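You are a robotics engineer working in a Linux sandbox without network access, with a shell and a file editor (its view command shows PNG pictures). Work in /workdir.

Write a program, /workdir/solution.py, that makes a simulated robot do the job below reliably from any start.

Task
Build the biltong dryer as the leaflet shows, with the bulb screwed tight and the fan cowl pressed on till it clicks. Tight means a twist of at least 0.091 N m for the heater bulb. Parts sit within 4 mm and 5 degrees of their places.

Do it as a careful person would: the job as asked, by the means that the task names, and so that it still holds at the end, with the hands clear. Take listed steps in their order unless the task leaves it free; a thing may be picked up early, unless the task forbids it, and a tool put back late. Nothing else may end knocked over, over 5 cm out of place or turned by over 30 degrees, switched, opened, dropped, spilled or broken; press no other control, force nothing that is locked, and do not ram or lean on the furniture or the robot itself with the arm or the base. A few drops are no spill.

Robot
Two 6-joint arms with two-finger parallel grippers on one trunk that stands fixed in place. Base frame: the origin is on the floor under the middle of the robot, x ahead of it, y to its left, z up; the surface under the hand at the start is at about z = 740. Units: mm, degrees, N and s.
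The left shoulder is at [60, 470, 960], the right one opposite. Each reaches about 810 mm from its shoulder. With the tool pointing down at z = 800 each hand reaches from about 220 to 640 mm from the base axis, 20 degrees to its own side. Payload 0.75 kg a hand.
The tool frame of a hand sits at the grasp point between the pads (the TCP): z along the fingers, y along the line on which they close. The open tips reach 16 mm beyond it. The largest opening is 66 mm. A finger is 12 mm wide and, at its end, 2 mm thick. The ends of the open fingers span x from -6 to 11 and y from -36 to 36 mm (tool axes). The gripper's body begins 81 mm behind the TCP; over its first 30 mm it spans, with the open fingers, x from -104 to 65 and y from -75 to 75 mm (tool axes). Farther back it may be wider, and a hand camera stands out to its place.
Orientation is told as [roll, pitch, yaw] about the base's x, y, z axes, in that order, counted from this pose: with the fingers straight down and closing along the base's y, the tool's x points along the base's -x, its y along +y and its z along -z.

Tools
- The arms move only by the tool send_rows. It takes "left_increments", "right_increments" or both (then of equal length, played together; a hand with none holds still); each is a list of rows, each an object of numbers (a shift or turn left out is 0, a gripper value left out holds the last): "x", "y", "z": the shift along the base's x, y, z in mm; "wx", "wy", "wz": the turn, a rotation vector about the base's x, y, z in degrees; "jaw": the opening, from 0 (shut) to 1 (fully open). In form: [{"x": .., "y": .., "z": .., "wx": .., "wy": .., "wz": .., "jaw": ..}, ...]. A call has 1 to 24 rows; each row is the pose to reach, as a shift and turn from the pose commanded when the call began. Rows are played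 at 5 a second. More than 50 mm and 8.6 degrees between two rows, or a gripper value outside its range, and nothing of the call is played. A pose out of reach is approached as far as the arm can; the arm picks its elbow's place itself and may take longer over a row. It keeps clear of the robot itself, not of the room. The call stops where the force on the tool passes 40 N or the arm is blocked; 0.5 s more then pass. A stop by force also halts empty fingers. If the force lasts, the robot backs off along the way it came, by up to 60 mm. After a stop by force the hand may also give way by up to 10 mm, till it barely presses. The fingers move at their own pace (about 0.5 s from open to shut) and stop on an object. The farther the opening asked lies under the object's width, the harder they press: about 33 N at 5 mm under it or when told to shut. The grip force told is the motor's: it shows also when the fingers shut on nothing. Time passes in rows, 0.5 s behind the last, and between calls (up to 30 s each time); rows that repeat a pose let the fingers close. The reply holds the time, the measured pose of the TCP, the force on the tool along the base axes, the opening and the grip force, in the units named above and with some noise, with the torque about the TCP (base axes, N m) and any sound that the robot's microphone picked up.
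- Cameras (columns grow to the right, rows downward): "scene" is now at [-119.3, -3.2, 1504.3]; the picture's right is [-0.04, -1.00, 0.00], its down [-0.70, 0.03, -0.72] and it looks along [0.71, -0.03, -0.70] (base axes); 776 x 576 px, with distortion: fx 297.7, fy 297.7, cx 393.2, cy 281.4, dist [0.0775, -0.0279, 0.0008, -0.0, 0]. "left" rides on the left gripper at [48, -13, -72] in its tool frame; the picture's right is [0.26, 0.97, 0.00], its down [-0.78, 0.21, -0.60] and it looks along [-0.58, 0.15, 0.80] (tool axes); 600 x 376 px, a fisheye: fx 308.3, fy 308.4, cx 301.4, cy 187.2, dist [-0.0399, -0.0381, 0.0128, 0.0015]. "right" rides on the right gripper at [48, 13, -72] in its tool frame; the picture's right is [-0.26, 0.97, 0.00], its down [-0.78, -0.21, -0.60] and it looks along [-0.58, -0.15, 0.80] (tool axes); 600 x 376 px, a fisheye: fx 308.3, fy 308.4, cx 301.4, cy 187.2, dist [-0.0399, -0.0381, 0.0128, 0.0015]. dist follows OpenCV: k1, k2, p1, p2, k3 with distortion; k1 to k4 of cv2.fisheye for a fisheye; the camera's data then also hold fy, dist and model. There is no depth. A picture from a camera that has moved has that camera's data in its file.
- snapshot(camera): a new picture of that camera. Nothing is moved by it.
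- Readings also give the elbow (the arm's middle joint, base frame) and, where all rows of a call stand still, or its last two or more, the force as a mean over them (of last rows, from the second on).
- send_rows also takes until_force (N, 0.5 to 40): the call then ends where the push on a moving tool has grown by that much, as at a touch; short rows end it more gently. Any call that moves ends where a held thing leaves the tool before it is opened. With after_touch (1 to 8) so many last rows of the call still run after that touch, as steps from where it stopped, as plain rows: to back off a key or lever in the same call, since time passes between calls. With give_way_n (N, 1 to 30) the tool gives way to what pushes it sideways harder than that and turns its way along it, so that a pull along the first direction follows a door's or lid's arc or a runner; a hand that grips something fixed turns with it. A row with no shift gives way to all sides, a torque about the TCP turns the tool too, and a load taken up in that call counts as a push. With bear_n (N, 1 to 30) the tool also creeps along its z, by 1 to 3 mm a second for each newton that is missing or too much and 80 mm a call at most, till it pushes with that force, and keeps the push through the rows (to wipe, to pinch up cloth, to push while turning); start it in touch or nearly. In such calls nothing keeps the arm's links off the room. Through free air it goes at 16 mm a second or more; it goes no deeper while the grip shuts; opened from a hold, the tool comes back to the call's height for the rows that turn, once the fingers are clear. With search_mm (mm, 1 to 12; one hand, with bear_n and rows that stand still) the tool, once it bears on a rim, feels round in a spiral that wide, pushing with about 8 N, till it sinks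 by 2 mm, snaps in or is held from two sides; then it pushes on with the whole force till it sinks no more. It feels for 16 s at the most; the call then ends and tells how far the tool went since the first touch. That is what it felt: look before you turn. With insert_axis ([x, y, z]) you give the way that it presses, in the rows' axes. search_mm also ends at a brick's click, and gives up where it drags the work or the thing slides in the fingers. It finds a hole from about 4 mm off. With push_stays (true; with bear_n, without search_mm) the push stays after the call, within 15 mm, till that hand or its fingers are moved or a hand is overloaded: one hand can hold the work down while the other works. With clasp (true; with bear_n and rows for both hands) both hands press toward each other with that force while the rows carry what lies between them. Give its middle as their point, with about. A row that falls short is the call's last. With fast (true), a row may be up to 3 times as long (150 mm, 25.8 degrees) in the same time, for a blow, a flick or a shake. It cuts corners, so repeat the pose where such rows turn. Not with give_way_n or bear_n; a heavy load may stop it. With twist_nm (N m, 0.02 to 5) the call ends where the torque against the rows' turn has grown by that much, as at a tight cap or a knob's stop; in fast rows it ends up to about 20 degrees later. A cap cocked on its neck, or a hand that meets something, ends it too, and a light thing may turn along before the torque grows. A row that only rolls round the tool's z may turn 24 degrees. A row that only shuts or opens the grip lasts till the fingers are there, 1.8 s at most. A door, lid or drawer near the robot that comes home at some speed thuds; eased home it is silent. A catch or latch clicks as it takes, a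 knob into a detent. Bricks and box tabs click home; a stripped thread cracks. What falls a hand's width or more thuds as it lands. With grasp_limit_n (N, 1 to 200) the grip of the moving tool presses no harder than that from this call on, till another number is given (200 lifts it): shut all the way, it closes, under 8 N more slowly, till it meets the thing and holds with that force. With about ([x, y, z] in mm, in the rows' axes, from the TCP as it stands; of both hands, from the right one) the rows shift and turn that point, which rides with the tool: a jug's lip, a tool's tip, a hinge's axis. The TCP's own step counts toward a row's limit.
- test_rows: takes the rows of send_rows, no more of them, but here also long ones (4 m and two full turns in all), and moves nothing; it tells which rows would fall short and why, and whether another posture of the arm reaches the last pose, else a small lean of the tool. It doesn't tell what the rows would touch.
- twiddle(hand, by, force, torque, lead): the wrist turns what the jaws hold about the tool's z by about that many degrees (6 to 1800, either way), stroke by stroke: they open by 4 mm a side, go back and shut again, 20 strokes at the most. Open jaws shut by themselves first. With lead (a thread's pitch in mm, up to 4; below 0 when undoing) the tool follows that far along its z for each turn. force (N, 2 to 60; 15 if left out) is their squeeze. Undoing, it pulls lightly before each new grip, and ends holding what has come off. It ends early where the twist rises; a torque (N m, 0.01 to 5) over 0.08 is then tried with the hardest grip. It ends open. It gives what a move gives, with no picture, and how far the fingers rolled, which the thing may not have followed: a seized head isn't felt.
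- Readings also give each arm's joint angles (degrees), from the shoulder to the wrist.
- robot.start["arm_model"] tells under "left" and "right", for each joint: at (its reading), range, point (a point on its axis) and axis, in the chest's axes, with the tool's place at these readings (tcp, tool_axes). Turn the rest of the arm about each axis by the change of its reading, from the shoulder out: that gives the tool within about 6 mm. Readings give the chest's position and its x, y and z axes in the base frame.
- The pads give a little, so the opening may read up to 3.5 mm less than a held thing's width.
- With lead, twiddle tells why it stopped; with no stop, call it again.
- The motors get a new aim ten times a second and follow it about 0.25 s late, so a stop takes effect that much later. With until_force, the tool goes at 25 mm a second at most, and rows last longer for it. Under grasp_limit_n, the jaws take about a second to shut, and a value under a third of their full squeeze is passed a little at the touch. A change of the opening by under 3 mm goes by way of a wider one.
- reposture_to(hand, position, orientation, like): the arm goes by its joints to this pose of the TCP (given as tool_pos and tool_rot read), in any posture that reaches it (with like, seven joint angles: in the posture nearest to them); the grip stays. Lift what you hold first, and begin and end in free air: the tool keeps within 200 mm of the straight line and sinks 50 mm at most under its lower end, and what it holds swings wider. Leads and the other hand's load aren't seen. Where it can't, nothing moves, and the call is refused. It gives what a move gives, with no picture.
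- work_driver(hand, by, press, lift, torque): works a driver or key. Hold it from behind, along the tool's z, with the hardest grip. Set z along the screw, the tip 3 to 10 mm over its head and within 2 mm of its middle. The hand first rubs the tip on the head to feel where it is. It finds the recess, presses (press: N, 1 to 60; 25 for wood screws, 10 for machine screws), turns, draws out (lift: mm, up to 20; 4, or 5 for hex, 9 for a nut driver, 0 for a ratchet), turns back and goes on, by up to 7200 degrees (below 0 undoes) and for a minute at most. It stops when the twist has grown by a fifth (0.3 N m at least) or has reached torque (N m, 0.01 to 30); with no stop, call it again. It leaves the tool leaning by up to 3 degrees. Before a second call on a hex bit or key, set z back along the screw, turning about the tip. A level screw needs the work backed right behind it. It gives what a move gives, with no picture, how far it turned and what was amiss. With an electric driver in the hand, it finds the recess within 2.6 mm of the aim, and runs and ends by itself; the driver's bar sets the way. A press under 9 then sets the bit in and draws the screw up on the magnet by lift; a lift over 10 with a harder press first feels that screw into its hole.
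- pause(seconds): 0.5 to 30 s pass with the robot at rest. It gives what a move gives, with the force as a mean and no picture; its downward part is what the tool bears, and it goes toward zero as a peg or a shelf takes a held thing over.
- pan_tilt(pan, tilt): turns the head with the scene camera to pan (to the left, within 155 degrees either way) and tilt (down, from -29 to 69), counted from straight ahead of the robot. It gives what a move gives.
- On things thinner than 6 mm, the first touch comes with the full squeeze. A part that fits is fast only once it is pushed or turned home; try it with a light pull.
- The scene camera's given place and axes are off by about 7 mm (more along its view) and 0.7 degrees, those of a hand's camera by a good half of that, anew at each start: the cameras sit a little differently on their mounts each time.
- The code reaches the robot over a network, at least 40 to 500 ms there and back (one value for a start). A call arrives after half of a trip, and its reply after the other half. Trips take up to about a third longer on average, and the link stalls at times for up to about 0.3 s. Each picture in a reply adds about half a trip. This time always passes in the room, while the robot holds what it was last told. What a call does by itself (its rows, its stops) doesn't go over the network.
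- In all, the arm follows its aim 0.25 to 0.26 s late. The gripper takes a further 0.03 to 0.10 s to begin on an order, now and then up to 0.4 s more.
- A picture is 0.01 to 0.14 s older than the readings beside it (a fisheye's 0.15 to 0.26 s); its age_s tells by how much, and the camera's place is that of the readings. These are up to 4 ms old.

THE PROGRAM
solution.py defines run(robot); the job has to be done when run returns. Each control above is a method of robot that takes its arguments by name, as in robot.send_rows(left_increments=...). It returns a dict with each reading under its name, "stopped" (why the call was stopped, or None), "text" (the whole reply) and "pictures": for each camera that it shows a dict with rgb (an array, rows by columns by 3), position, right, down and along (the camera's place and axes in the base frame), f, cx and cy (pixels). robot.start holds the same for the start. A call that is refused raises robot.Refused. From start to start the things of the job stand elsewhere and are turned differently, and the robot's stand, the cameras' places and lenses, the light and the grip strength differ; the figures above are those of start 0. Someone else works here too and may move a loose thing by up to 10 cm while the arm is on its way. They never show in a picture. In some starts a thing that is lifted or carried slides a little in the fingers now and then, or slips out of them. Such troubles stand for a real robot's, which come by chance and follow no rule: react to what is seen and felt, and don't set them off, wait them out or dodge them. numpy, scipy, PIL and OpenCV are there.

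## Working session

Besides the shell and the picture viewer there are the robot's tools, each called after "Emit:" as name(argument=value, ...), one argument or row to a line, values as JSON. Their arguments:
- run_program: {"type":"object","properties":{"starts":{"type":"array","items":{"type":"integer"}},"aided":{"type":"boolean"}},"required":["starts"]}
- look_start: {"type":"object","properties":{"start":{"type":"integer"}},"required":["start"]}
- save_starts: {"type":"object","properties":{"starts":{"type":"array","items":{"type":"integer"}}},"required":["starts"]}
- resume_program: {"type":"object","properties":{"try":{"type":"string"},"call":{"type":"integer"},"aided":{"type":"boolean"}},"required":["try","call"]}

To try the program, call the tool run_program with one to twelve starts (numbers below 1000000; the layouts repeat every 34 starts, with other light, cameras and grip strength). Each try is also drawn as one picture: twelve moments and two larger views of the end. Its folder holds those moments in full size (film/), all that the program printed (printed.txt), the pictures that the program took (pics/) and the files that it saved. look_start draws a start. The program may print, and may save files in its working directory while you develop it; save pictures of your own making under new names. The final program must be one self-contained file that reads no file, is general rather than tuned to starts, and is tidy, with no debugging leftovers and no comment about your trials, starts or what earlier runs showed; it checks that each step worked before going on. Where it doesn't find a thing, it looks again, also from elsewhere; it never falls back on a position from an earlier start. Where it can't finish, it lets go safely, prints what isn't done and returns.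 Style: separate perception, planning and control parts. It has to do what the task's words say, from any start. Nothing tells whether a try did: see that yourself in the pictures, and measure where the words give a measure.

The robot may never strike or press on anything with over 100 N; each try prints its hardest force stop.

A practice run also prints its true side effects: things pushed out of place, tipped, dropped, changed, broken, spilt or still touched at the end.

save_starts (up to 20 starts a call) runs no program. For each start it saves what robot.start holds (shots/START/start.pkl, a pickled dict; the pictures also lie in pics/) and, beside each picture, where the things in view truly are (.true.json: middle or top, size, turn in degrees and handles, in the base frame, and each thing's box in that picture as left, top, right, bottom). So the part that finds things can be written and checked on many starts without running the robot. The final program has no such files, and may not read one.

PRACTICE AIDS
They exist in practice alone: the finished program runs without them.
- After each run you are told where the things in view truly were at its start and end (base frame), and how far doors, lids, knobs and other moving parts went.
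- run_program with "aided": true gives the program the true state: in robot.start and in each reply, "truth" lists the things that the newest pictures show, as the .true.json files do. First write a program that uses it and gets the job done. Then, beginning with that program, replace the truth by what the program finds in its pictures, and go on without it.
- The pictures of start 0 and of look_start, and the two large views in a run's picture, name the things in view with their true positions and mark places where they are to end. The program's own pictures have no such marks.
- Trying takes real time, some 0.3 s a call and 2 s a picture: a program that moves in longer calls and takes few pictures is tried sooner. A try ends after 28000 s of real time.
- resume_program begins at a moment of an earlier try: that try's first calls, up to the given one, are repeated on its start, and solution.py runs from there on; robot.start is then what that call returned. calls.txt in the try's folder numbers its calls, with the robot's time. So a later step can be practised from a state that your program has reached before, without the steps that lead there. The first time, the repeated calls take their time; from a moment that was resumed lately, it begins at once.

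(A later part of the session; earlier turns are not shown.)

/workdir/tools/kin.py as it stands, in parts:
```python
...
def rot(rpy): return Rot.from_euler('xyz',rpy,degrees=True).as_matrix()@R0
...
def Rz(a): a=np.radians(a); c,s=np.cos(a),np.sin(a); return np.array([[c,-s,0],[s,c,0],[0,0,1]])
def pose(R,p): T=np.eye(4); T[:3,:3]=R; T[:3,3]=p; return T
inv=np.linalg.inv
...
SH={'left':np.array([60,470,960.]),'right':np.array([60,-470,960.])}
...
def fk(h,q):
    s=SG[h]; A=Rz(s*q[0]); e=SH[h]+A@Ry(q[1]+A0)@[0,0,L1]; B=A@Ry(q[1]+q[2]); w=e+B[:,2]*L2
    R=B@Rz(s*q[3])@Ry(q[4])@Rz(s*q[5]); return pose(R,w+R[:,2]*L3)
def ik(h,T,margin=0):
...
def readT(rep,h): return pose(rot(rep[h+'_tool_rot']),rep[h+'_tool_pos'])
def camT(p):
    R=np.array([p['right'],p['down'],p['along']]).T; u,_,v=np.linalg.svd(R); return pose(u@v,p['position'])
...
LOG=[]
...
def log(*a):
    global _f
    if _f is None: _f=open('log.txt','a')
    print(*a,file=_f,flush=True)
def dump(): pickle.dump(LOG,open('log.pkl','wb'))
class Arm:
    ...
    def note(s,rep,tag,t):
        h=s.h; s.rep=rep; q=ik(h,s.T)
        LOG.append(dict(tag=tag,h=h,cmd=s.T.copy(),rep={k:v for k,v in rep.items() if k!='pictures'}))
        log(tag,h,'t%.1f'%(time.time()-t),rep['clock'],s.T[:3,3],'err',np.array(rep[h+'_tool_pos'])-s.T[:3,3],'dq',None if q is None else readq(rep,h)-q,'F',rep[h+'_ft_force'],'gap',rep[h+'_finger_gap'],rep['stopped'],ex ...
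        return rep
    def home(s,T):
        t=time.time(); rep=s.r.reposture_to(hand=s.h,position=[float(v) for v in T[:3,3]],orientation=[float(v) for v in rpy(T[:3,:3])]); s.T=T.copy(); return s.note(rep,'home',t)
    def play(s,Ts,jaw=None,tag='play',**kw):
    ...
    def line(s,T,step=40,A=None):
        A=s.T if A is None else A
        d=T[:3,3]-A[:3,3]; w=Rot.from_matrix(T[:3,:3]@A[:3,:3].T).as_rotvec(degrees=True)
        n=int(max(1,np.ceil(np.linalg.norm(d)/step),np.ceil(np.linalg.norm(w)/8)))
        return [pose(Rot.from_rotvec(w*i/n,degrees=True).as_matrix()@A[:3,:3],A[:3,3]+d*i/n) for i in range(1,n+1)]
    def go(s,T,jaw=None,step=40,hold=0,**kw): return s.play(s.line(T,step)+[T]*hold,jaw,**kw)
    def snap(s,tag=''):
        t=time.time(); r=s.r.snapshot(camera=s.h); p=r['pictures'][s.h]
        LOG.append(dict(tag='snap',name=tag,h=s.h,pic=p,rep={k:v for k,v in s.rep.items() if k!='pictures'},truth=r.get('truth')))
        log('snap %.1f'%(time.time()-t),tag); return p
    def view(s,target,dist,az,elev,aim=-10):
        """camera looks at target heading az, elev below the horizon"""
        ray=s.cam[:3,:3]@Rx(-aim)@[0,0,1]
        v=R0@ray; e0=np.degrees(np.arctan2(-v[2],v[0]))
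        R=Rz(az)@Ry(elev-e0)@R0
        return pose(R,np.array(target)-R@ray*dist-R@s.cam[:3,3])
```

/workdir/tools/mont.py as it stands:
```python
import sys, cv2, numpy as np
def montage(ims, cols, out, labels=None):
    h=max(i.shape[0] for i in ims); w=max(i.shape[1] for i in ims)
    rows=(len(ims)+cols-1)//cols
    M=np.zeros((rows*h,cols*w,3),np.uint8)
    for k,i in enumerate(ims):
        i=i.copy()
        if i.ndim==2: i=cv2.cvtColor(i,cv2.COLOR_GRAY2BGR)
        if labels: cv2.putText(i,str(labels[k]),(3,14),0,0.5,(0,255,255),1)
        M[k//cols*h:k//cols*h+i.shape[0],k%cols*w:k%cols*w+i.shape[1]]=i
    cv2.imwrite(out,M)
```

```bash
cd /workdir; cat >> tools/kin.py <<'E'

def project(p,P,T=None):
    T=camT(p) if T is None else T
    C=(np.asarray(P,float)-T[:3,3])@T[:3,:3]; k=p['dist']
    if p['model']=='fisheye':
        r=np.hypot(C[...,0],C[...,1])+1e-12; th=np.arctan2(r,C[...,2]); t2=th*th
        d=th*(1+t2*(k[0]+t2*(k[1]+t2*(k[2]+t2*k[3]))))/r; x,y=C[...,0]*d,C[...,1]*d
    else:
        a,b=C[...,0]/C[...,2],C[...,1]/C[...,2]; r2=a*a+b*b; g=1+r2*(k[0]+r2*(k[1]+r2*k[4]))
        x=a*g+2*k[2]*a*b+k[3]*(r2+2*a*a); y=b*g+k[2]*(r2+2*b*b)+2*k[3]*a*b
    return np.stack([p['f']*x+p['cx'],p['fy']*y+p['cy']],-1)
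def rays(p,uv):
    uv=np.asarray(uv,float); x=(uv[...,0]-p['cx'])/p['f']; y=(uv[...,1]-p['cy'])/p['fy']; k=p['dist']
    if p['model']=='fisheye':
        rd=np.hypot(x,y)+1e-12; th=rd.copy()
        for _ in range(12): t2=th*th; th=rd/(1+t2*(k[0]+t2*(k[1]+t2*(k[2]+t2*k[3]))))
        return np.stack([x/rd*np.sin(th),y/rd*np.sin(th),np.cos(th)],-1)
    a,b=x.copy(),y.copy()
    for _ in range(12):
        r2=a*a+b*b; g=1+r2*(k[0]+r2*(k[1]+r2*k[4])); a,b=(x-2*k[2]*a*b-k[3]*(r2+2*a*a))/g,(y-k[2]*(r2+2*b*b)-2*k[3]*a*b)/g
    v=np.stack([a,b,np.ones_like(a)],-1); return v/np.linalg.norm(v,axis=-1,keepdims=True)
def onz(p,uv,z,T=None):
    T=camT(p) if T is None else T
    v=rays(p,uv)@T[:3,:3].T; return T[:3,3]+v*((z-T[2,3])/v[...,2])[...,None]
E
python3 -c "
import sys; sys.path.insert(0,'tools')
from kin import *
d=pickle.load(open('shots/0/start.pkl','rb')); p=d['pictures']['scene']
print(onz(p,[(362,361),(533,358),(510,324)],760))
print(inv(readT(d,'left'))@camT(d['pictures']['left']))
"
cat > solution.py <<'E'
import sys; sys.path.insert(0,'/workdir/tools')
from kin import *
def run(robot):
    t0=time.time()
    l=Arm(robot,'left'); r=Arm(robot,'right')
    T0=pose(rot([0,0,-30]),[430,250,1010])
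    l.home(T0)
    q0=ik('left',T0)
    def qs(*ds): return [fk('left',q0+np.array(d)) for d in ds]
    one=np.array([.3,1,-.6,.4,.4,.4])
    def pause(s):
        t=time.time(); l.note(robot.pause(seconds=s),'pause',t)
    pause(30)
    for sg in (1,-1):
        l.play(qs(*[sg*one*(-1)**k*3*(1-k/12) for k in range(13)]),tag='dither')
        l.play(qs(*[sg*one*(-1)**(k//2)*2.5*(1-k/22) for k in range(23)]),tag='dither2')
        l.play(qs(*[sg*one*a for a in (-3,-4,-3,-1,0,0.8,1.2,1.2,1.2,0)]),tag='over')
    def see(a,tag,target,dist,az,elev,safe=None):
        T=a.view(target,dist,az,elev)
        if ik(a.h,T,2) is None: log('unreachable',tag); return
        if safe:
            U=a.T.copy(); U[2,3]=max(safe,U[2,3]); V=T.copy(); V[2,3]=max(safe,V[2,3])
            P=a.line(U)+a.line(V,A=U)+a.line(T,A=V)
        else: P=a.line(T)
        if any(ik(a.h,X,1) is None for X in P): log('path unreachable',tag); return
        a.play(P+[T,T],jaw=1); a.snap(tag)
    see(l,'lid',[387,274,760],250,-20,75)
    see(l,'lid',[387,274,765],135,-20,80)
    see(l,'lid',[387,274,765],150,-60,50)
    see(l,'lid',[330,180,750],190,30,40)
    see(l,'rack',[590,230,840],260,-10,45,1010)
    see(l,'rack',[630,236,900],170,-20,55)
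    see(l,'rack',[630,236,860],230,-70,50)
    see(l,'rack',[571,226,790],150,0,35,1000)
    see(l,'base',[495,11,770],280,-45,60,1000)
    see(l,'base',[495,11,770],200,-45,55)
    see(l,'base',[495,11,785],140,-45,55)
    see(l,'base',[440,100,770],140,-45,65)
    see(l,'base',[440,100,770],170,-20,40)
    see(l,'cowl',[312,62,765],135,-50,80,880)
    see(l,'cowl',[312,62,755],160,-60,40)
    l.go(pose(l.T[:3,:3],[250,200,950]))
    l.home(T0)
    r.home(pose(rot([0,0,10]),[400,-400,1030]))
    see(r,'post',[585,-380,940],135,0,60)
    see(r,'post',[585,-320,940],150,30,45)
    see(r,'post',[585,-320,820],230,10,40)
    see(r,'shield',[416,-459,800],135,0,80)
    see(r,'shield',[416,-459,780],160,10,40)
    see(r,'bulb',[420,-392,760],160,10,40)
    see(r,'bulb',[420,-392,760],160,30,75)
    see(r,'tray',[440,-240,755],190,30,60)
    see(r,'dish',[331,-333,755],135,20,80)
    see(r,'fan',[315,-420,755],135,20,80)
    see(r,'fan',[315,-400,755],160,20,45)
    dump()
    print(time.time()-t0)
E
```

```text
[[ 326.93   67.17  760.  ]
 [ 321.71 -409.97  760.  ]
 [ 440.12 -385.08  760.  ]]
[[  0.25  -0.78  -0.58  48.98]
 [  0.97   0.2    0.15 -12.38]
 [  0.    -0.6    0.8  -72.14]
 [  0.     0.     0.     1.  ]]
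```

Emit:
run_program(
  starts=[0],
  aided=true,
)

```text
start 0: the program ran to its end; ended at 118 s after 63 calls; force stops 0; side effects: none; picture: runs/006_start0/film.png
truly, at the start (base frame, mm): dryer base middle [495.0, 11.0, 765.0], turned -88.0 degrees; corner post middle [585.0, -200.0, 845.0], turned -90.0 degrees; corner post middle [585.0, -260.0, 845.0], turned -90.0 degrees; corner post middle [585.0, -320.0, 845.0], turned -90.0 degrees; corner post middle [585.0, -380.0, 845.0], turned -90.0 degrees; notched pane middle [649.0, 240.0, 837.0], turned -80.0 degrees; mesh panel middle [571.0, 226.0, 837.0], turned -80.0 degrees; notched pane middle [689.0, 247.0, 837.0], turned -80.0 degrees; mesh panel middle [610.0, 233.0, 837.0], turned -80.0 degrees; hanging rod middle [648.0, -123.0, 745.0], turned 85.0 degrees; hanging rod middle [524.0, -183.0, 745.0], turned 92.0 degrees; hanging rod middle [368.0, -274.0, 745.0], turned 105.0 degrees; bulb shield middle [416.0, -459.0, 773.0], turned -170.0 degrees; drip dish middle [335.0, -81.0, 749.0], turned -174.0 degrees; drip dish middle [331.0, -333.0, 749.0], turned -14.0 degrees; dryer lid middle [387.0, 274.0, 754.0], turned -95.0 degrees
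truly, at the end (base frame, mm): dryer base middle [495.0, 11.0, 765.0], turned -88.0 degrees; corner post middle [585.0, -200.0, 845.0], turned -90.0 degrees; corner post middle [585.0, -260.0, 845.0], turned -90.0 degrees; corner post middle [585.0, -320.0, 845.0], turned -90.0 degrees; corner post middle [585.0, -380.0, 845.0], turned -90.0 degrees; notched pane middle [649.0, 240.0, 837.0], turned -80.0 degrees; mesh panel middle [571.0, 226.0, 837.0], turned -80.0 degrees; notched pane middle [689.0, 247.0, 837.0], turned -80.0 degrees; mesh panel middle [610.0, 233.0, 837.0], turned -80.0 degrees; hanging rod middle [648.0, -123.0, 745.0], turned 85.0 degrees; hanging rod middle [524.0, -183.0, 745.0], turned 92.0 degrees; hanging rod middle [368.0, -274.0, 745.0], turned 105.0 degrees; bulb shield middle [416.0, -459.0, 773.0], turned -170.0 degrees; drip dish middle [335.0, -81.0, 749.0], turned -174.0 degrees; drip dish middle [331.0, -333.0, 749.0], turned -14.0 degrees; dryer lid middle [387.0, 274.0, 754.0], turned -95.0 degrees
149.8116569519043
```

```bash
cd /workdir; head -8 runs/006_start0/log.txt | sed 's/\[[^]]*\] err/err/; s/gap.*//'; grep -E "snap|unreach" runs/006_start0/log.txt | tr '\n' ';'; grep -v "None \[\]" runs/006_start0/log.txt | grep -v -E "snap|unreach"; python3 -c "
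import sys,glob,pickle; sys.path.insert(0,'tools')
from mont import *
S=[e for e in pickle.load(open('runs/006_start0/log.pkl','rb')) if e['tag']=='snap']
for j,k in enumerate(range(0,len(S),12)):
  montage([e['pic']['rgb'][::-1,::-1,::-1] for e in S[k:k+12]],3,'view/a%d.png'%j,['%d %s'%(k+i,e['name']) for i,e in enumerate(S[k:k+12])])
"
```

```text
home left t2.2 2.0 err [  1.   -2.2 -17.4] dq [ 0.16  2.54 -0.28  0.    0.34  0.06] F [18.1, -11.5, 3.7] 
pause left t23.5 32.5 err [ -0.5   0.  -14.3] dq [ 0.06  1.64  0.32  0.    0.04 -0.04] F [5.3, -2.9, -0.4] 
dither left t3.8 35.7 err [ -1.3   1.6 -13.4] dq [-0.14  1.24  0.82  0.1  -0.06 -0.14] F [-7.8, 4.8, -8.1] 
dither2 left t4.2 40.9 err [ -0.5   0.1 -12.1] dq [ 0.16  1.44  0.22 -0.2   0.14  0.06] F [8.1, -3.8, 1.6] 
over left t3.1 43.5 err [ -1.2  -1.2 -10.7] dq [0.16 1.34 0.12 0.1  0.24 0.16] F [1.6, -2.8, 0.6] 
dither left t2.9 46.7 err [-0.2  0.7 -7.5] dq [-0.04  0.84  0.22 -0.1   0.14  0.06] F [-2.0, 1.2, -0.1] 
dither2 left t5.4 52.1 err [ -0.8   0.8 -11.2] dq [-0.04  1.14  0.42 -0.1   0.04 -0.14] F [4.8, -2.6, 1.5] 
over left t3.1 54.7 err [  0.8   1.9 -11.7] dq [-0.04  1.34  0.32 -0.5  -0.06 -0.14] F [7.4, -3.1, 1.0] 
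snap 1.5 lid;snap 1.7 lid;snap 1.7 lid;snap 2.7 lid;snap 1.5 rack;snap 2.0 rack;snap 1.8 rack;snap 2.2 rack;snap 1.5 base;snap 1.9 base;snap 1.3 base;snap 1.4 base;snap 1.8 base;snap 1.4 cowl;snap 2.0 cowl;snap 1.9 post;snap 1.7 post;snap 1.7 post;snap 2.1 shield;snap 1.6 shield;snap 1.7 bulb;snap 2.1 bulb;snap 1.5 tray;snap 1.4 dish;snap 1.4 fan;snap 1.9 fan;
```

View /workdir/view/a0.png

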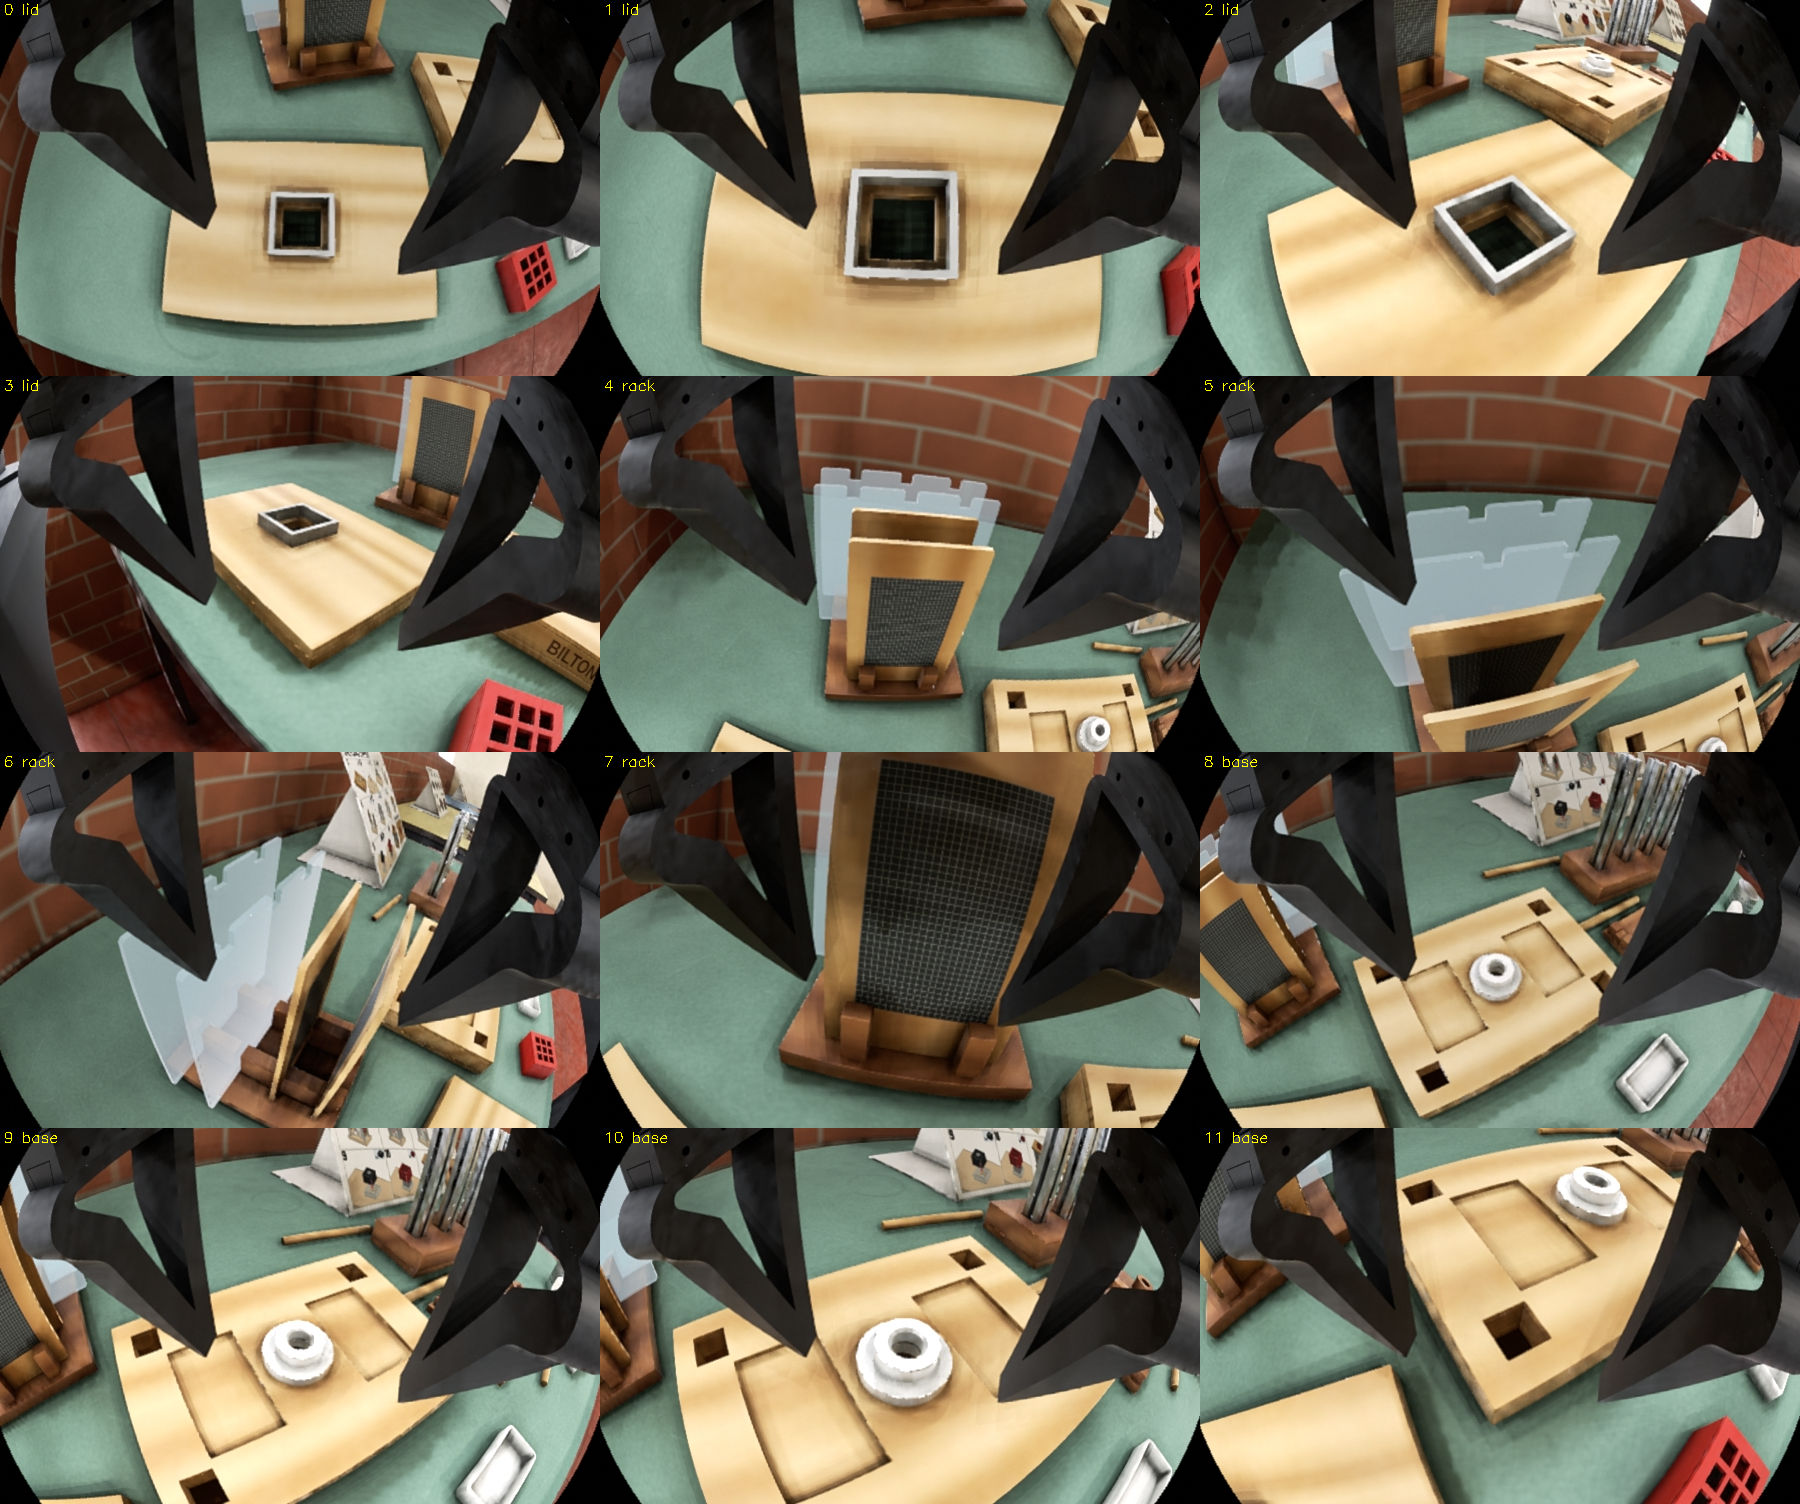

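View /workdir/view/a1.png

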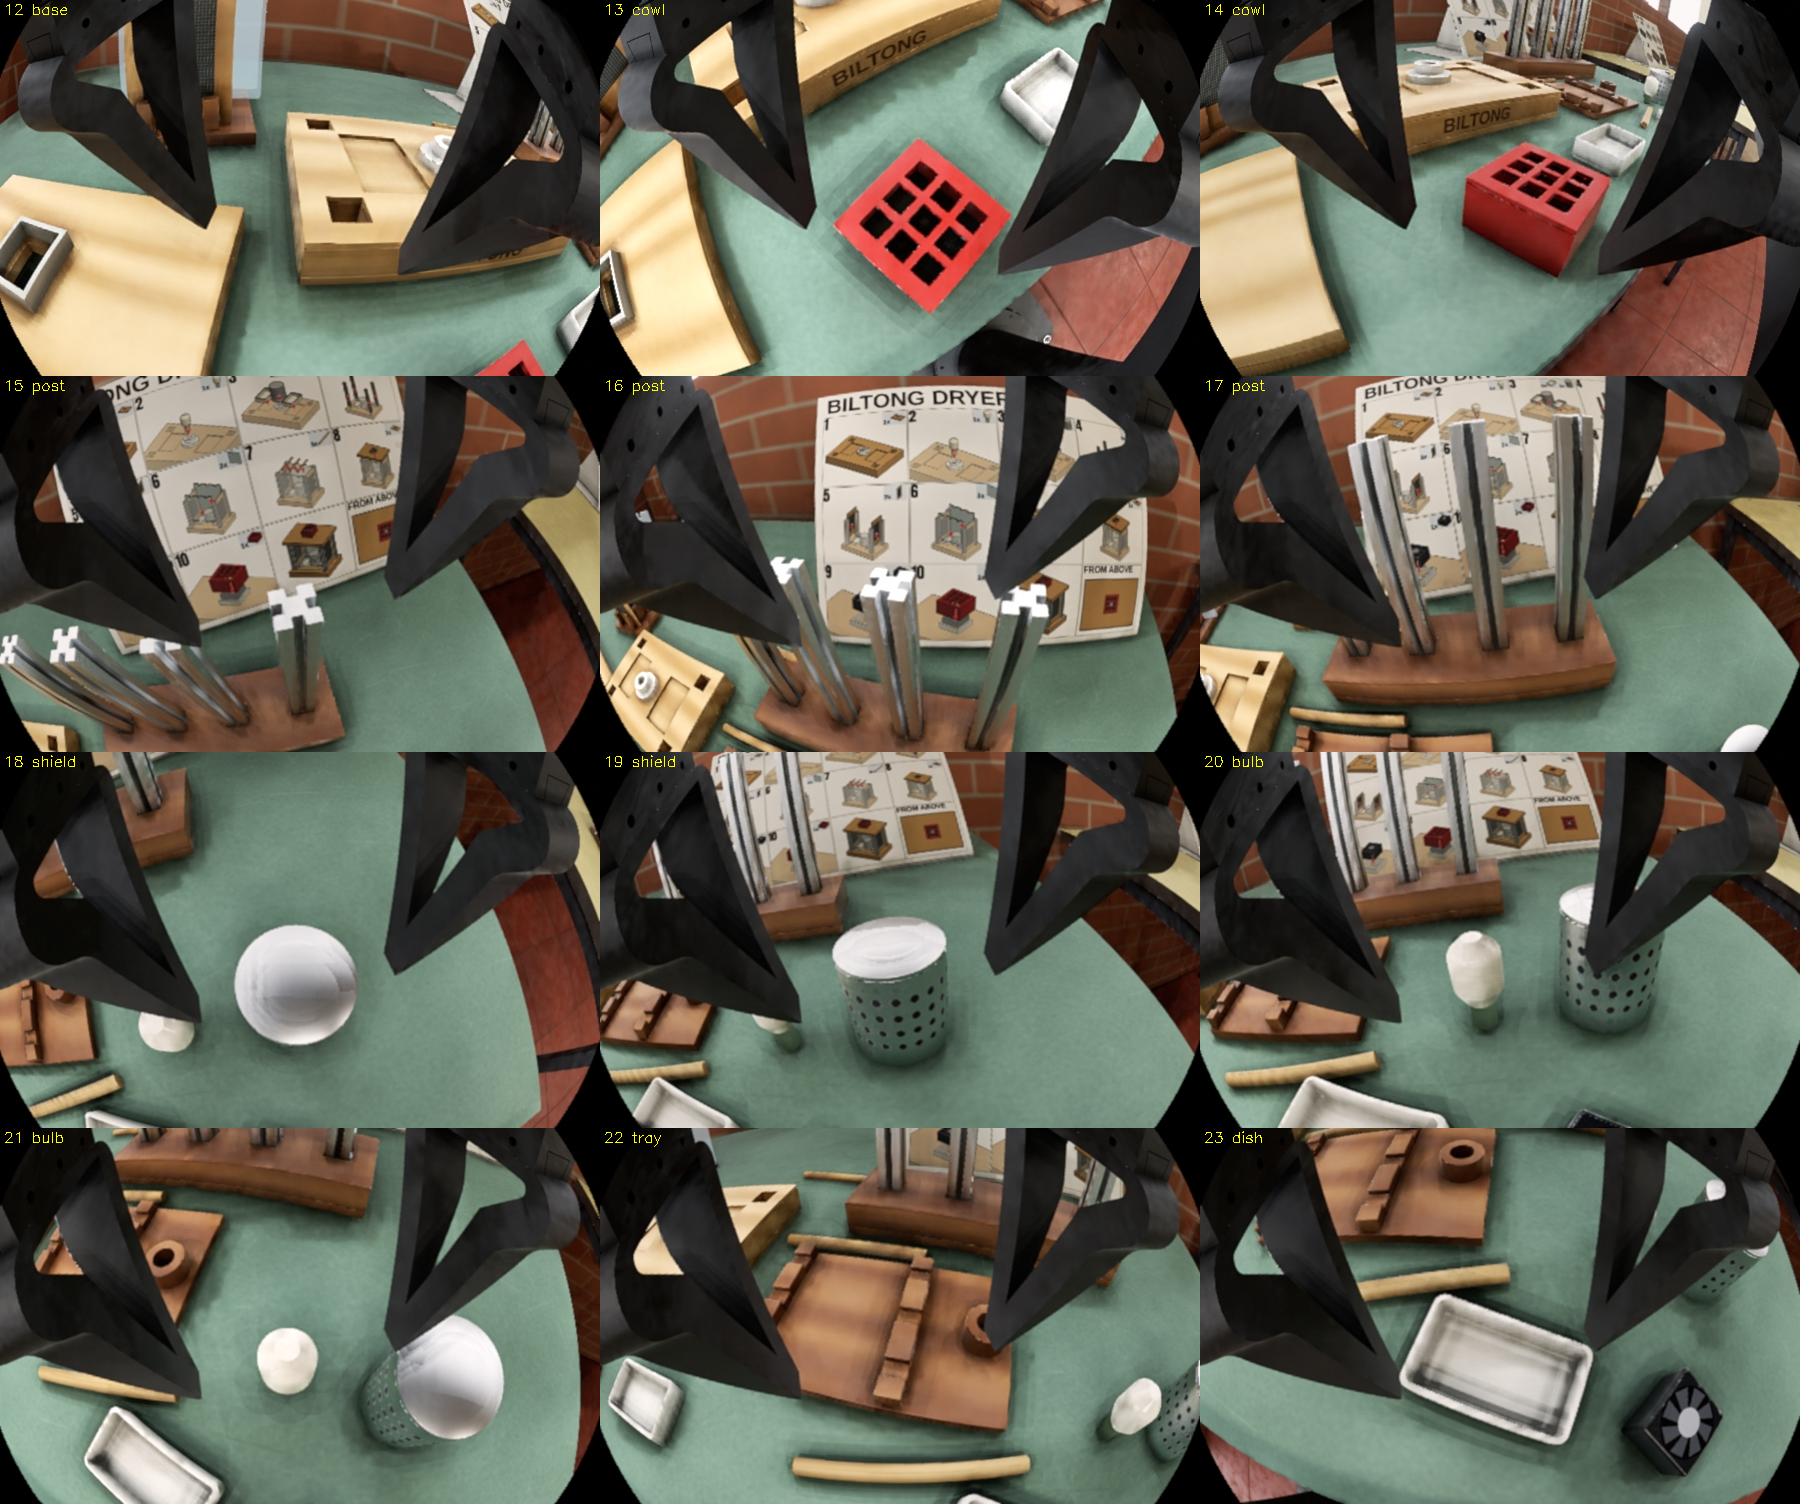

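```bash
cd /workdir; python3 -c "
import sys,glob,pickle; sys.path.insert(0,'tools')
from mont import *
S=[e for e in pickle.load(open('runs/006_start0/log.pkl','rb')) if e['tag']=='snap']
def c(i,x,y,w=150): return cv2.resize(S[i]['pic']['rgb'][::-1,::-1,::-1][y-w//2:y+w//2,x-w//2:x+w//2],(450,450),interpolation=cv2.INTER_CUBIC)
montage([c(10,305,230),c(11,315,210),c(15,295,235,90),c(20,275,230),c(24,300,240),c(25,330,230,180),c(2,305,235,170),c(16,330,220,150)],4,'view/a.png')
"
```

```text
(no output)
```

View /workdir/view/a.png

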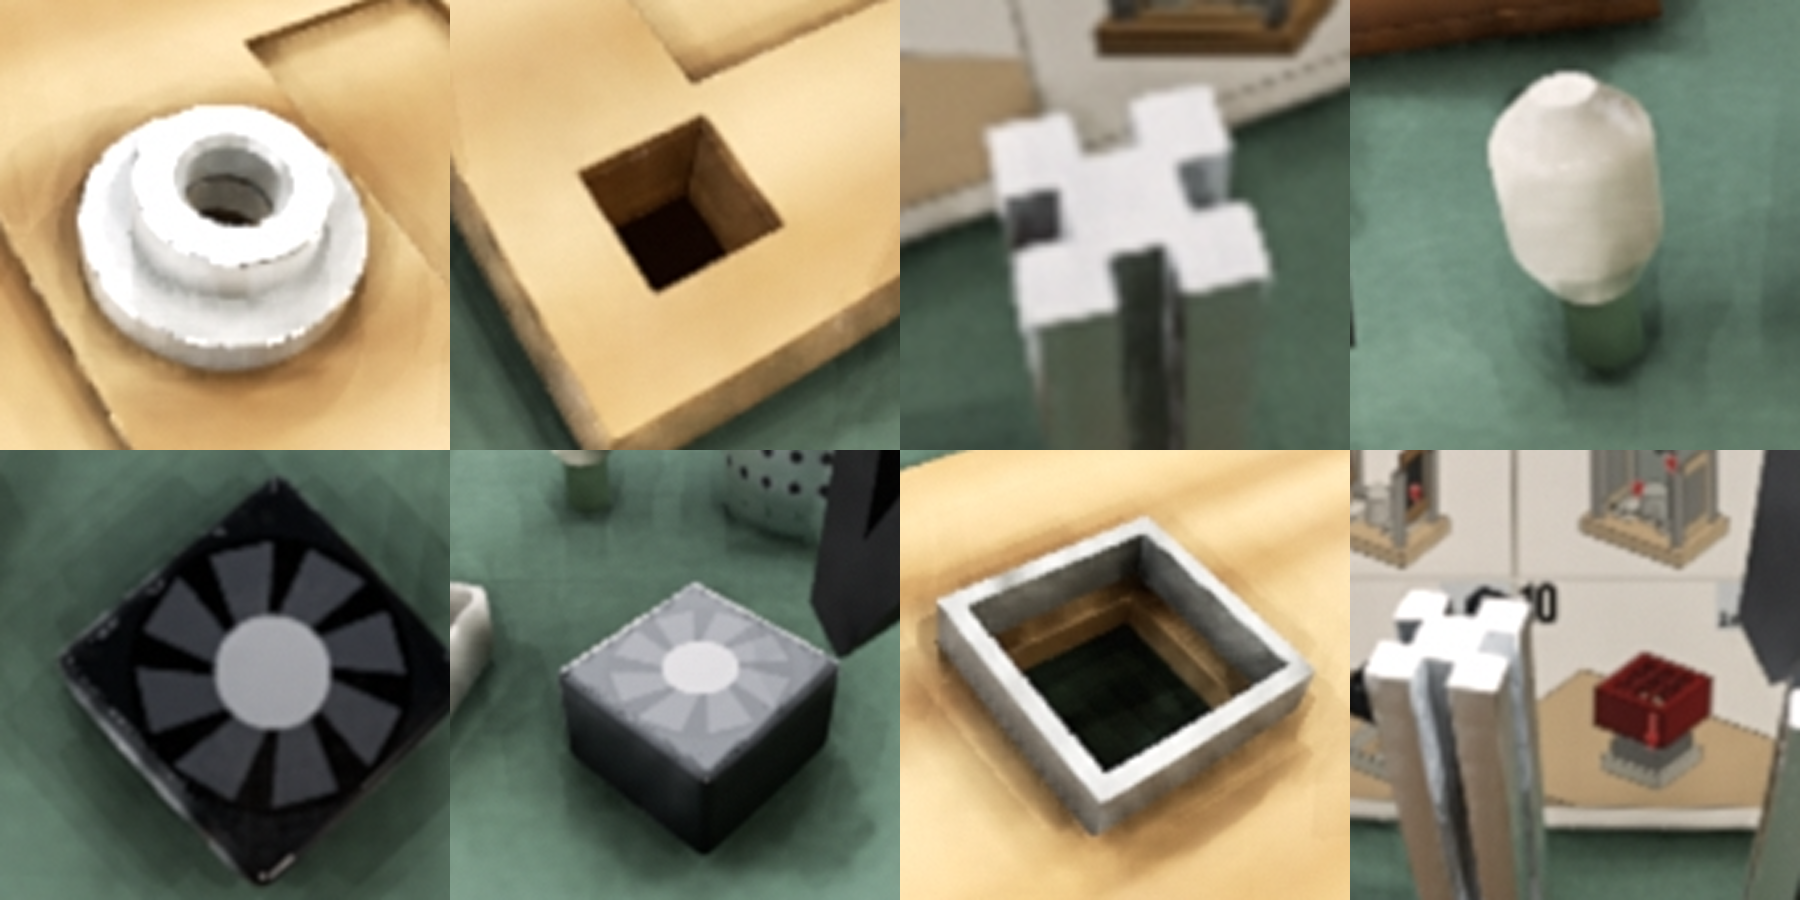

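```bash
cd /workdir; cat > tools/efit.py <<'E'
# experimental parametric edge fitter for measuring geometry
from kin import *
import cv2
from scipy.optimize import least_squares
from mont import montage
def chans(p):
    if '_ch' not in p:
        f=p['rgb'].astype(np.float32); r,g,b=f[...,0],f[...,1],f[...,2]; s=r+g+b+30
        p['_ch']=dict(lum=(r+g+b)/765,warm=3*(r-g)/s,blue=3*(b-r)/s,R=r/255,B=b/255)
    return p['_ch']
def seg(a,b,n): 
    a,b=np.array(a,float),np.array(b,float); t=((np.arange(n)+1)/(n+1))[:,None]; return a+(b-a)*t,np.tile((b-a)/np.linalg.norm(b-a),(n,1))
def rect(cx,cy,w,h,z,n,ch,sign):
    c=[(cx-w/2,cy-h/2,z),(cx+w/2,cy-h/2,z),(cx+w/2,cy+h/2,z),(cx-w/2,cy+h/2,z)]; out=[]
    for i in range(4):
        P,D=seg(c[i],c[(i+1)%4],n); out.append((P,D,np.cross([0,0,1],D),ch,sign))
    return out
def circ(r,z,n,ch,sign,a0=0,a1=360):
    a=np.radians(np.linspace(a0,a1,n,endpoint=False)); u=np.c_[np.cos(a),np.sin(a),0*a]
    return [(u*r+[0,0,z],np.cross([0,0,1],u),-u,ch,sign)]
def boxsil(w,h,z0,z1,C,n,ch,sign):
    out=[]
    for top,bot in zip(rect(0,0,w,h,z1,n,ch,sign),rect(0,0,w,h,z0,n,ch,sign)):
        if np.dot(C-top[0][0],-top[2][0])>0: out.append(bot)
        else: out.append(top)
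    return out
def expT(x): return pose(Rot.from_rotvec(x[3:6],degrees=True).as_matrix(),x[:3])
def logT(T): return np.r_[T[:3,3],Rot.from_matrix(T[:3,:3]).as_rotvec(degrees=True)]
def fingermask(p):
    if '_fm' not in p:
        f=cv2.GaussianBlur(p['rgb'],(0,0),1).astype(int); m=((f.max(2)<100)&(f.max(2)-f.min(2)<16)).astype(np.uint8)
        n,l,st,_=cv2.connectedComponentsWithStats(m); m=np.isin(l,[i for i in range(1,n) if st[i,4]>4000 or st[i,0]==0 or st[i,0]+st[i,2]==600]).astype(np.uint8)
        p['_fm']=cv2.dilate(m,np.ones((9,9),np.uint8))>0
    return p['_fm']
def match(p,E,T,reach,thr=0.025,mask=True):
    """T camera in object frame"""
    U=[];N=[];W=[]
    s=np.arange(-reach-1,reach+1.01,0.5)
    for P,D,I,ch,sign in E:
        u=project(p,P,T); d=project(p,P+.1*D,T)-u; n=np.c_[-d[:,1],d[:,0]]; n/=np.linalg.norm(n,axis=1)[:,None]
        n*=np.sign(np.sum(n*(project(p,P+.1*I,T)-u),1))[:,None]
        X=(u[:,None]+n[:,None]*s[None,:,None]).astype(np.float32)
        v=cv2.remap(chans(p)[ch],X[...,0],X[...,1],cv2.INTER_CUBIC)
        g=(v[:,4:]-v[:,:-4])/2; g=g*sign if sign else abs(g)
        k=np.clip(g.argmax(1),1,g.shape[1]-2); i=np.arange(len(k)); a,b,c=g[i,k-1],g[i,k],g[i,k+1]
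        off=s[2:-2][k]+0.5*np.clip(0.5*(a-c)/np.minimum(a-2*b+c,-1e-9),-1,1)
        m=u+n*off[:,None]; ok=(b>thr)&(b>=a)&(b>=c)&(m[:,0]>3)&(m[:,0]<596)&(m[:,1]>3)&(m[:,1]<372)
        if mask: ok&=~fingermask(p)[np.clip(m[:,1].astype(int),0,375),np.clip(m[:,0].astype(int),0,599)]
        U.append(m);N.append(n);W.append(ok)
    return np.vstack(U),np.vstack(N),np.concatenate(W)
def resid(p,E,T,M):
    U,N,W=M; return np.sum((project(p,np.vstack([e[0] for e in E]),T)-U)*N,1)[W]
def draw(p,E,T,M=None,z=2):
    im=cv2.resize(p['rgb'][...,::-1],None,fx=z,fy=z,interpolation=cv2.INTER_CUBIC)
    u=project(p,np.vstack([e[0] for e in E]),T)
    for i,x in enumerate(u):
        if abs(x).max()<2000: cv2.circle(im,tuple(np.round((x+.5)*z-.5).astype(int)),1,(255,0,0) if M is None or M[2][i] else (0,0,255),-1)
    return np.ascontiguousarray(im[::-1,::-1])
def bundle(pics,Ts,model,g,free,reaches=(12,8,4,2,2)):
    Ts=list(Ts); g=dict(g)
    for it,reach in enumerate(reaches):
        Cs=[T[:3,3] for T in Ts]; Ms=[match(p,model(g,C),T,reach) for p,T,C in zip(pics,Ts,Cs)]; n=len(pics)
        def un(x): return [T@expT(x[6*i:6*i+6]) for i,T in enumerate(Ts)],{**g,**{k:g[k]+x[6*n+j] for j,k in enumerate(free)}}
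        def f(x):
            T2,g2=un(x); return np.concatenate([resid(p,model(g2,C),T,M) for p,T,M,C in zip(pics,T2,Ms,Cs)]+[x*0.05,x[6*n:]*(1 if reach>5 else 0.1)])
        r=least_squares(f,np.zeros(6*n+len(free)),loss='cauchy',f_scale=reach/4,max_nfev=25); Ts,g=un(r.x)
    print('med resid',np.median(abs(r.fun)),{k:round(float(g[k]),2) for k in free})
    return Ts,g,Ms
def pnp(p,P,uv,T):
    uv=np.array([599,375])-np.array(uv,float)
    r=least_squares(lambda x:np.r_[(project(p,P,T@expT(x))-uv).ravel(),x*.1],np.zeros(6)); return T@expT(r.x)
def basemodel(g,C):
    E=boxsil(g['w'],g['h'],0,g['H'],C,30,'warm',1)
    for sx in (-1,1):
        E+=rect(sx*g['rx'],0,g['rw'],g['rh'],g['H'],10,'lum',-1)
        for sy in (-1,1): E+=rect(sx*g['sx'],sy*g['sy'],g['s'],g['s'],g['H'],6,'lum',-1)
    a=np.degrees(np.arctan2(C[1],C[0]))
    E+=circ(g['r1'],g['H'],14,'B',1,a-70,a+70)+circ(g['r1'],g['z1'],6,'B',1,a+90,a+130)+circ(g['r1'],g['z1'],6,'B',1,a-130,a-90)+circ(g['r3'],g['z2'],16,'lum',-1)
    return E
def snaps(run): return [e for e in pickle.load(open(f'/workdir/runs/{run}/log.pkl','rb')) if e['tag']=='snap']
E
cat > /tmp/a.py <<'E'
import sys; sys.path.insert(0,'/workdir/tools')
from efit import *
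S=snaps('006_start0'); B=pose(Rz(-88),[495,11,740])
ids=[8,9,10,11,12]; pics=[S[i]['pic'] for i in ids]
pts={8:([(-90,-55,30),(90,55,30),(0,0,50),(-115,80,30)],[(233,325),(339,155),(297,215),(153,210)]),
9:([(-90,55,30),(90,55,30),(0,0,50),(-115,80,30)],[(146,214),(352,144),(300,210),(111,201)]),
10:([(-90,55,30),(90,55,30),(0,0,50),(-115,80,30)],[(111,218),(367,131),(307,214),(73,201)]),
11:([(-90,55,30),(-90,-55,30),(0,0,50),(90,55,30)],[(223,64),(318,202),(396,50),(418,19)]),
12:([(-90,55,30),(-90,-55,30),(-115,80,30),(-115,-80,0)],[(320,124),(349,209),(287,112),(302,284)])}
Ts=[pnp(S[i]['pic'],*pts[i],inv(B)@camT(S[i]['pic'])) for i in ids]
g=dict(w=230,h=160,H=30,rx=55,rw=48,rh=78,sx=90,sy=55,s=21,r1=24,z1=38,r3=8.5,z2=50)
Ts,g,Ms=bundle(pics,Ts,basemodel,g,[k for k in g if k not in ('w',)],(8,6,4,2,2))
for p,T in zip(pics,Ts): print(logT(inv(camT(p))@B@T),(B@T)[:3,3]-p['position'])
montage([draw(p,basemodel(g,T[:3,3]),T,M,1.5) for p,T,M in list(zip(pics,Ts,Ms))[1:]],2,'/workdir/view/a.png')
E
python3 /tmp/a.py
```

```text
med resid 0.15300973211636915 {'h': 160.07, 'H': 29.06, 'rx': 53.72, 'rw': 48.05, 'rh': 77.74, 'sx': 89.43, 'sy': 54.5, 's': 20.53, 'r1': 22.21, 'z1': 37.84, 'r3': 7.23, 'z2': 45.94}
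[10.65  4.02 -0.13  2.11 -2.72 -3.23] [7.93 7.75 2.55]
[10.06  3.94 -0.66  1.9  -1.84 -3.76] [7.17 7.57 2.89]
[10.47  3.81 -1.15  1.88 -2.11 -3.61] [7.01 8.15 3.14]
[ 8.45  3.62 -1.04  1.75 -2.27 -3.99] [6.35 6.02 3.01]
[ 8.51  4.77  2.68  2.43  2.2  -3.19] [5.67 8.12 2.04]
```

View /workdir/view/a.png

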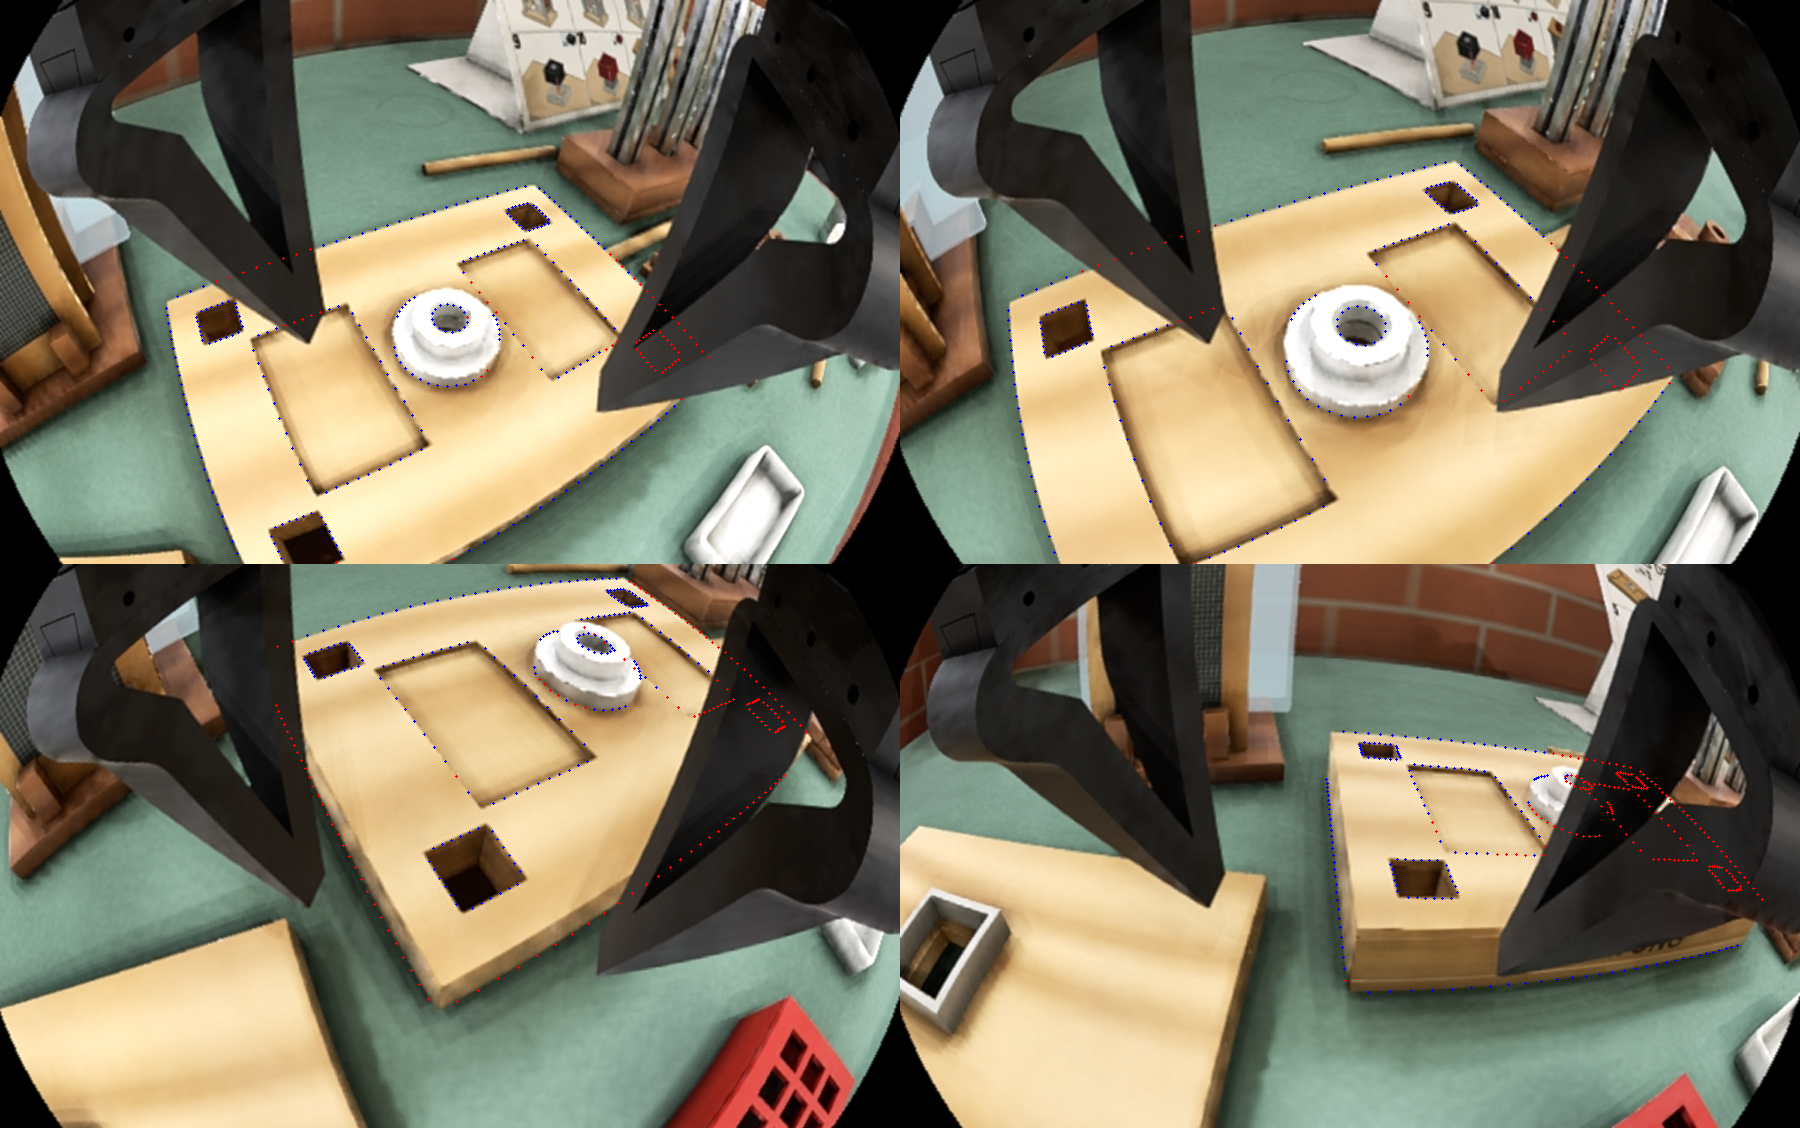

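```bash
cd /workdir; cat > solution.py <<'E'
import sys; sys.path.insert(0,'/workdir/tools')
from kin import *
def run(robot):
    t0=time.time(); rng=np.random.default_rng(1)
    b=[t for t in robot.start['truth'] if t['name']=='dryer base'][0]; c=np.array(b['centre'])
    h='left' if c[1]>0 else 'right'
    l=Arm(robot,'left'); r=Arm(robot,'right'); a=l if h=='left' else r
    r.home(pose(rot([0,0,10]),[350,-350,1030])); l.home(pose(rot([0,0,-10]),[350,350,1030]))
    az0=np.degrees(np.arctan2(*(c-SH[h])[1::-1]))
    def jmove(q,**kw):
        q0=ik(h,a.T); n=int(np.ceil(max(abs(q-q0)[:3].max()/3,abs(q-q0).sum()/8)))
        a.play([fk(h,q0+(q-q0)*i/n) for i in range(1,n+1)]+[fk(h,q)]*2,**kw)
    n=0
    while n<30:
        T=a.view(c+np.r_[rng.uniform(-30,30,2),0],rng.uniform(220,340),az0+rng.uniform(-120,120),rng.uniform(45,95))
        q=ik(h,T,5)
        if q is None or T[2,3]<915 or q[4]<30 or q[2]<35: continue
        jmove(q); a.snap('rand'); n+=1
    d=np.r_[np.cos(np.radians(az0)),np.sin(np.radians(az0)),0]
    T0=pose(rot([0,0,az0]),c-d*70+[0,0,150]); q0=ik(h,T0)
    jmove(q0); a.snap('base')
    a.note(robot.pause(seconds=3),'pause',time.time()); a.snap('pause')
    for j in range(6):
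        for s in (1,-1):
            e=np.zeros(6); e[j]=s*(4 if j<3 else 8)
            jmove(q0+e); a.snap('j%d%+d'%(j,s)); jmove(q0); a.snap('j%d%+d back'%(j,s))
    for jaw in (.75,.5,.3,.1,0):
        a.play([a.T]*3,jaw=jaw); a.snap('jaw')
    # push the base with shut fingers set on its top
    P=c-d*45+[0,0,5+16]
    a.go(pose(T0[:3,:3],P+[0,0,40])); a.snap('push')
    for z in (25,20,15,10,5,0,-5,-10,-15):
        a.go(pose(T0[:3,:3],P+[0,0,z]),step=5)
    a.snap('push')
    for k in range(1,6):
        rep=a.go(pose(T0[:3,:3],P+[0,0,-15]+np.array([-14,0,0])*k),step=5); a.snap('push'); log([t for t in LOG[-1]['truth'] if t['name']=='dryer base'])
    a.go(pose(T0[:3,:3],a.T[:3,3]+[0,0,100]))
    dump()
    print(time.time()-t0)
E
```

```text
(no output)
```

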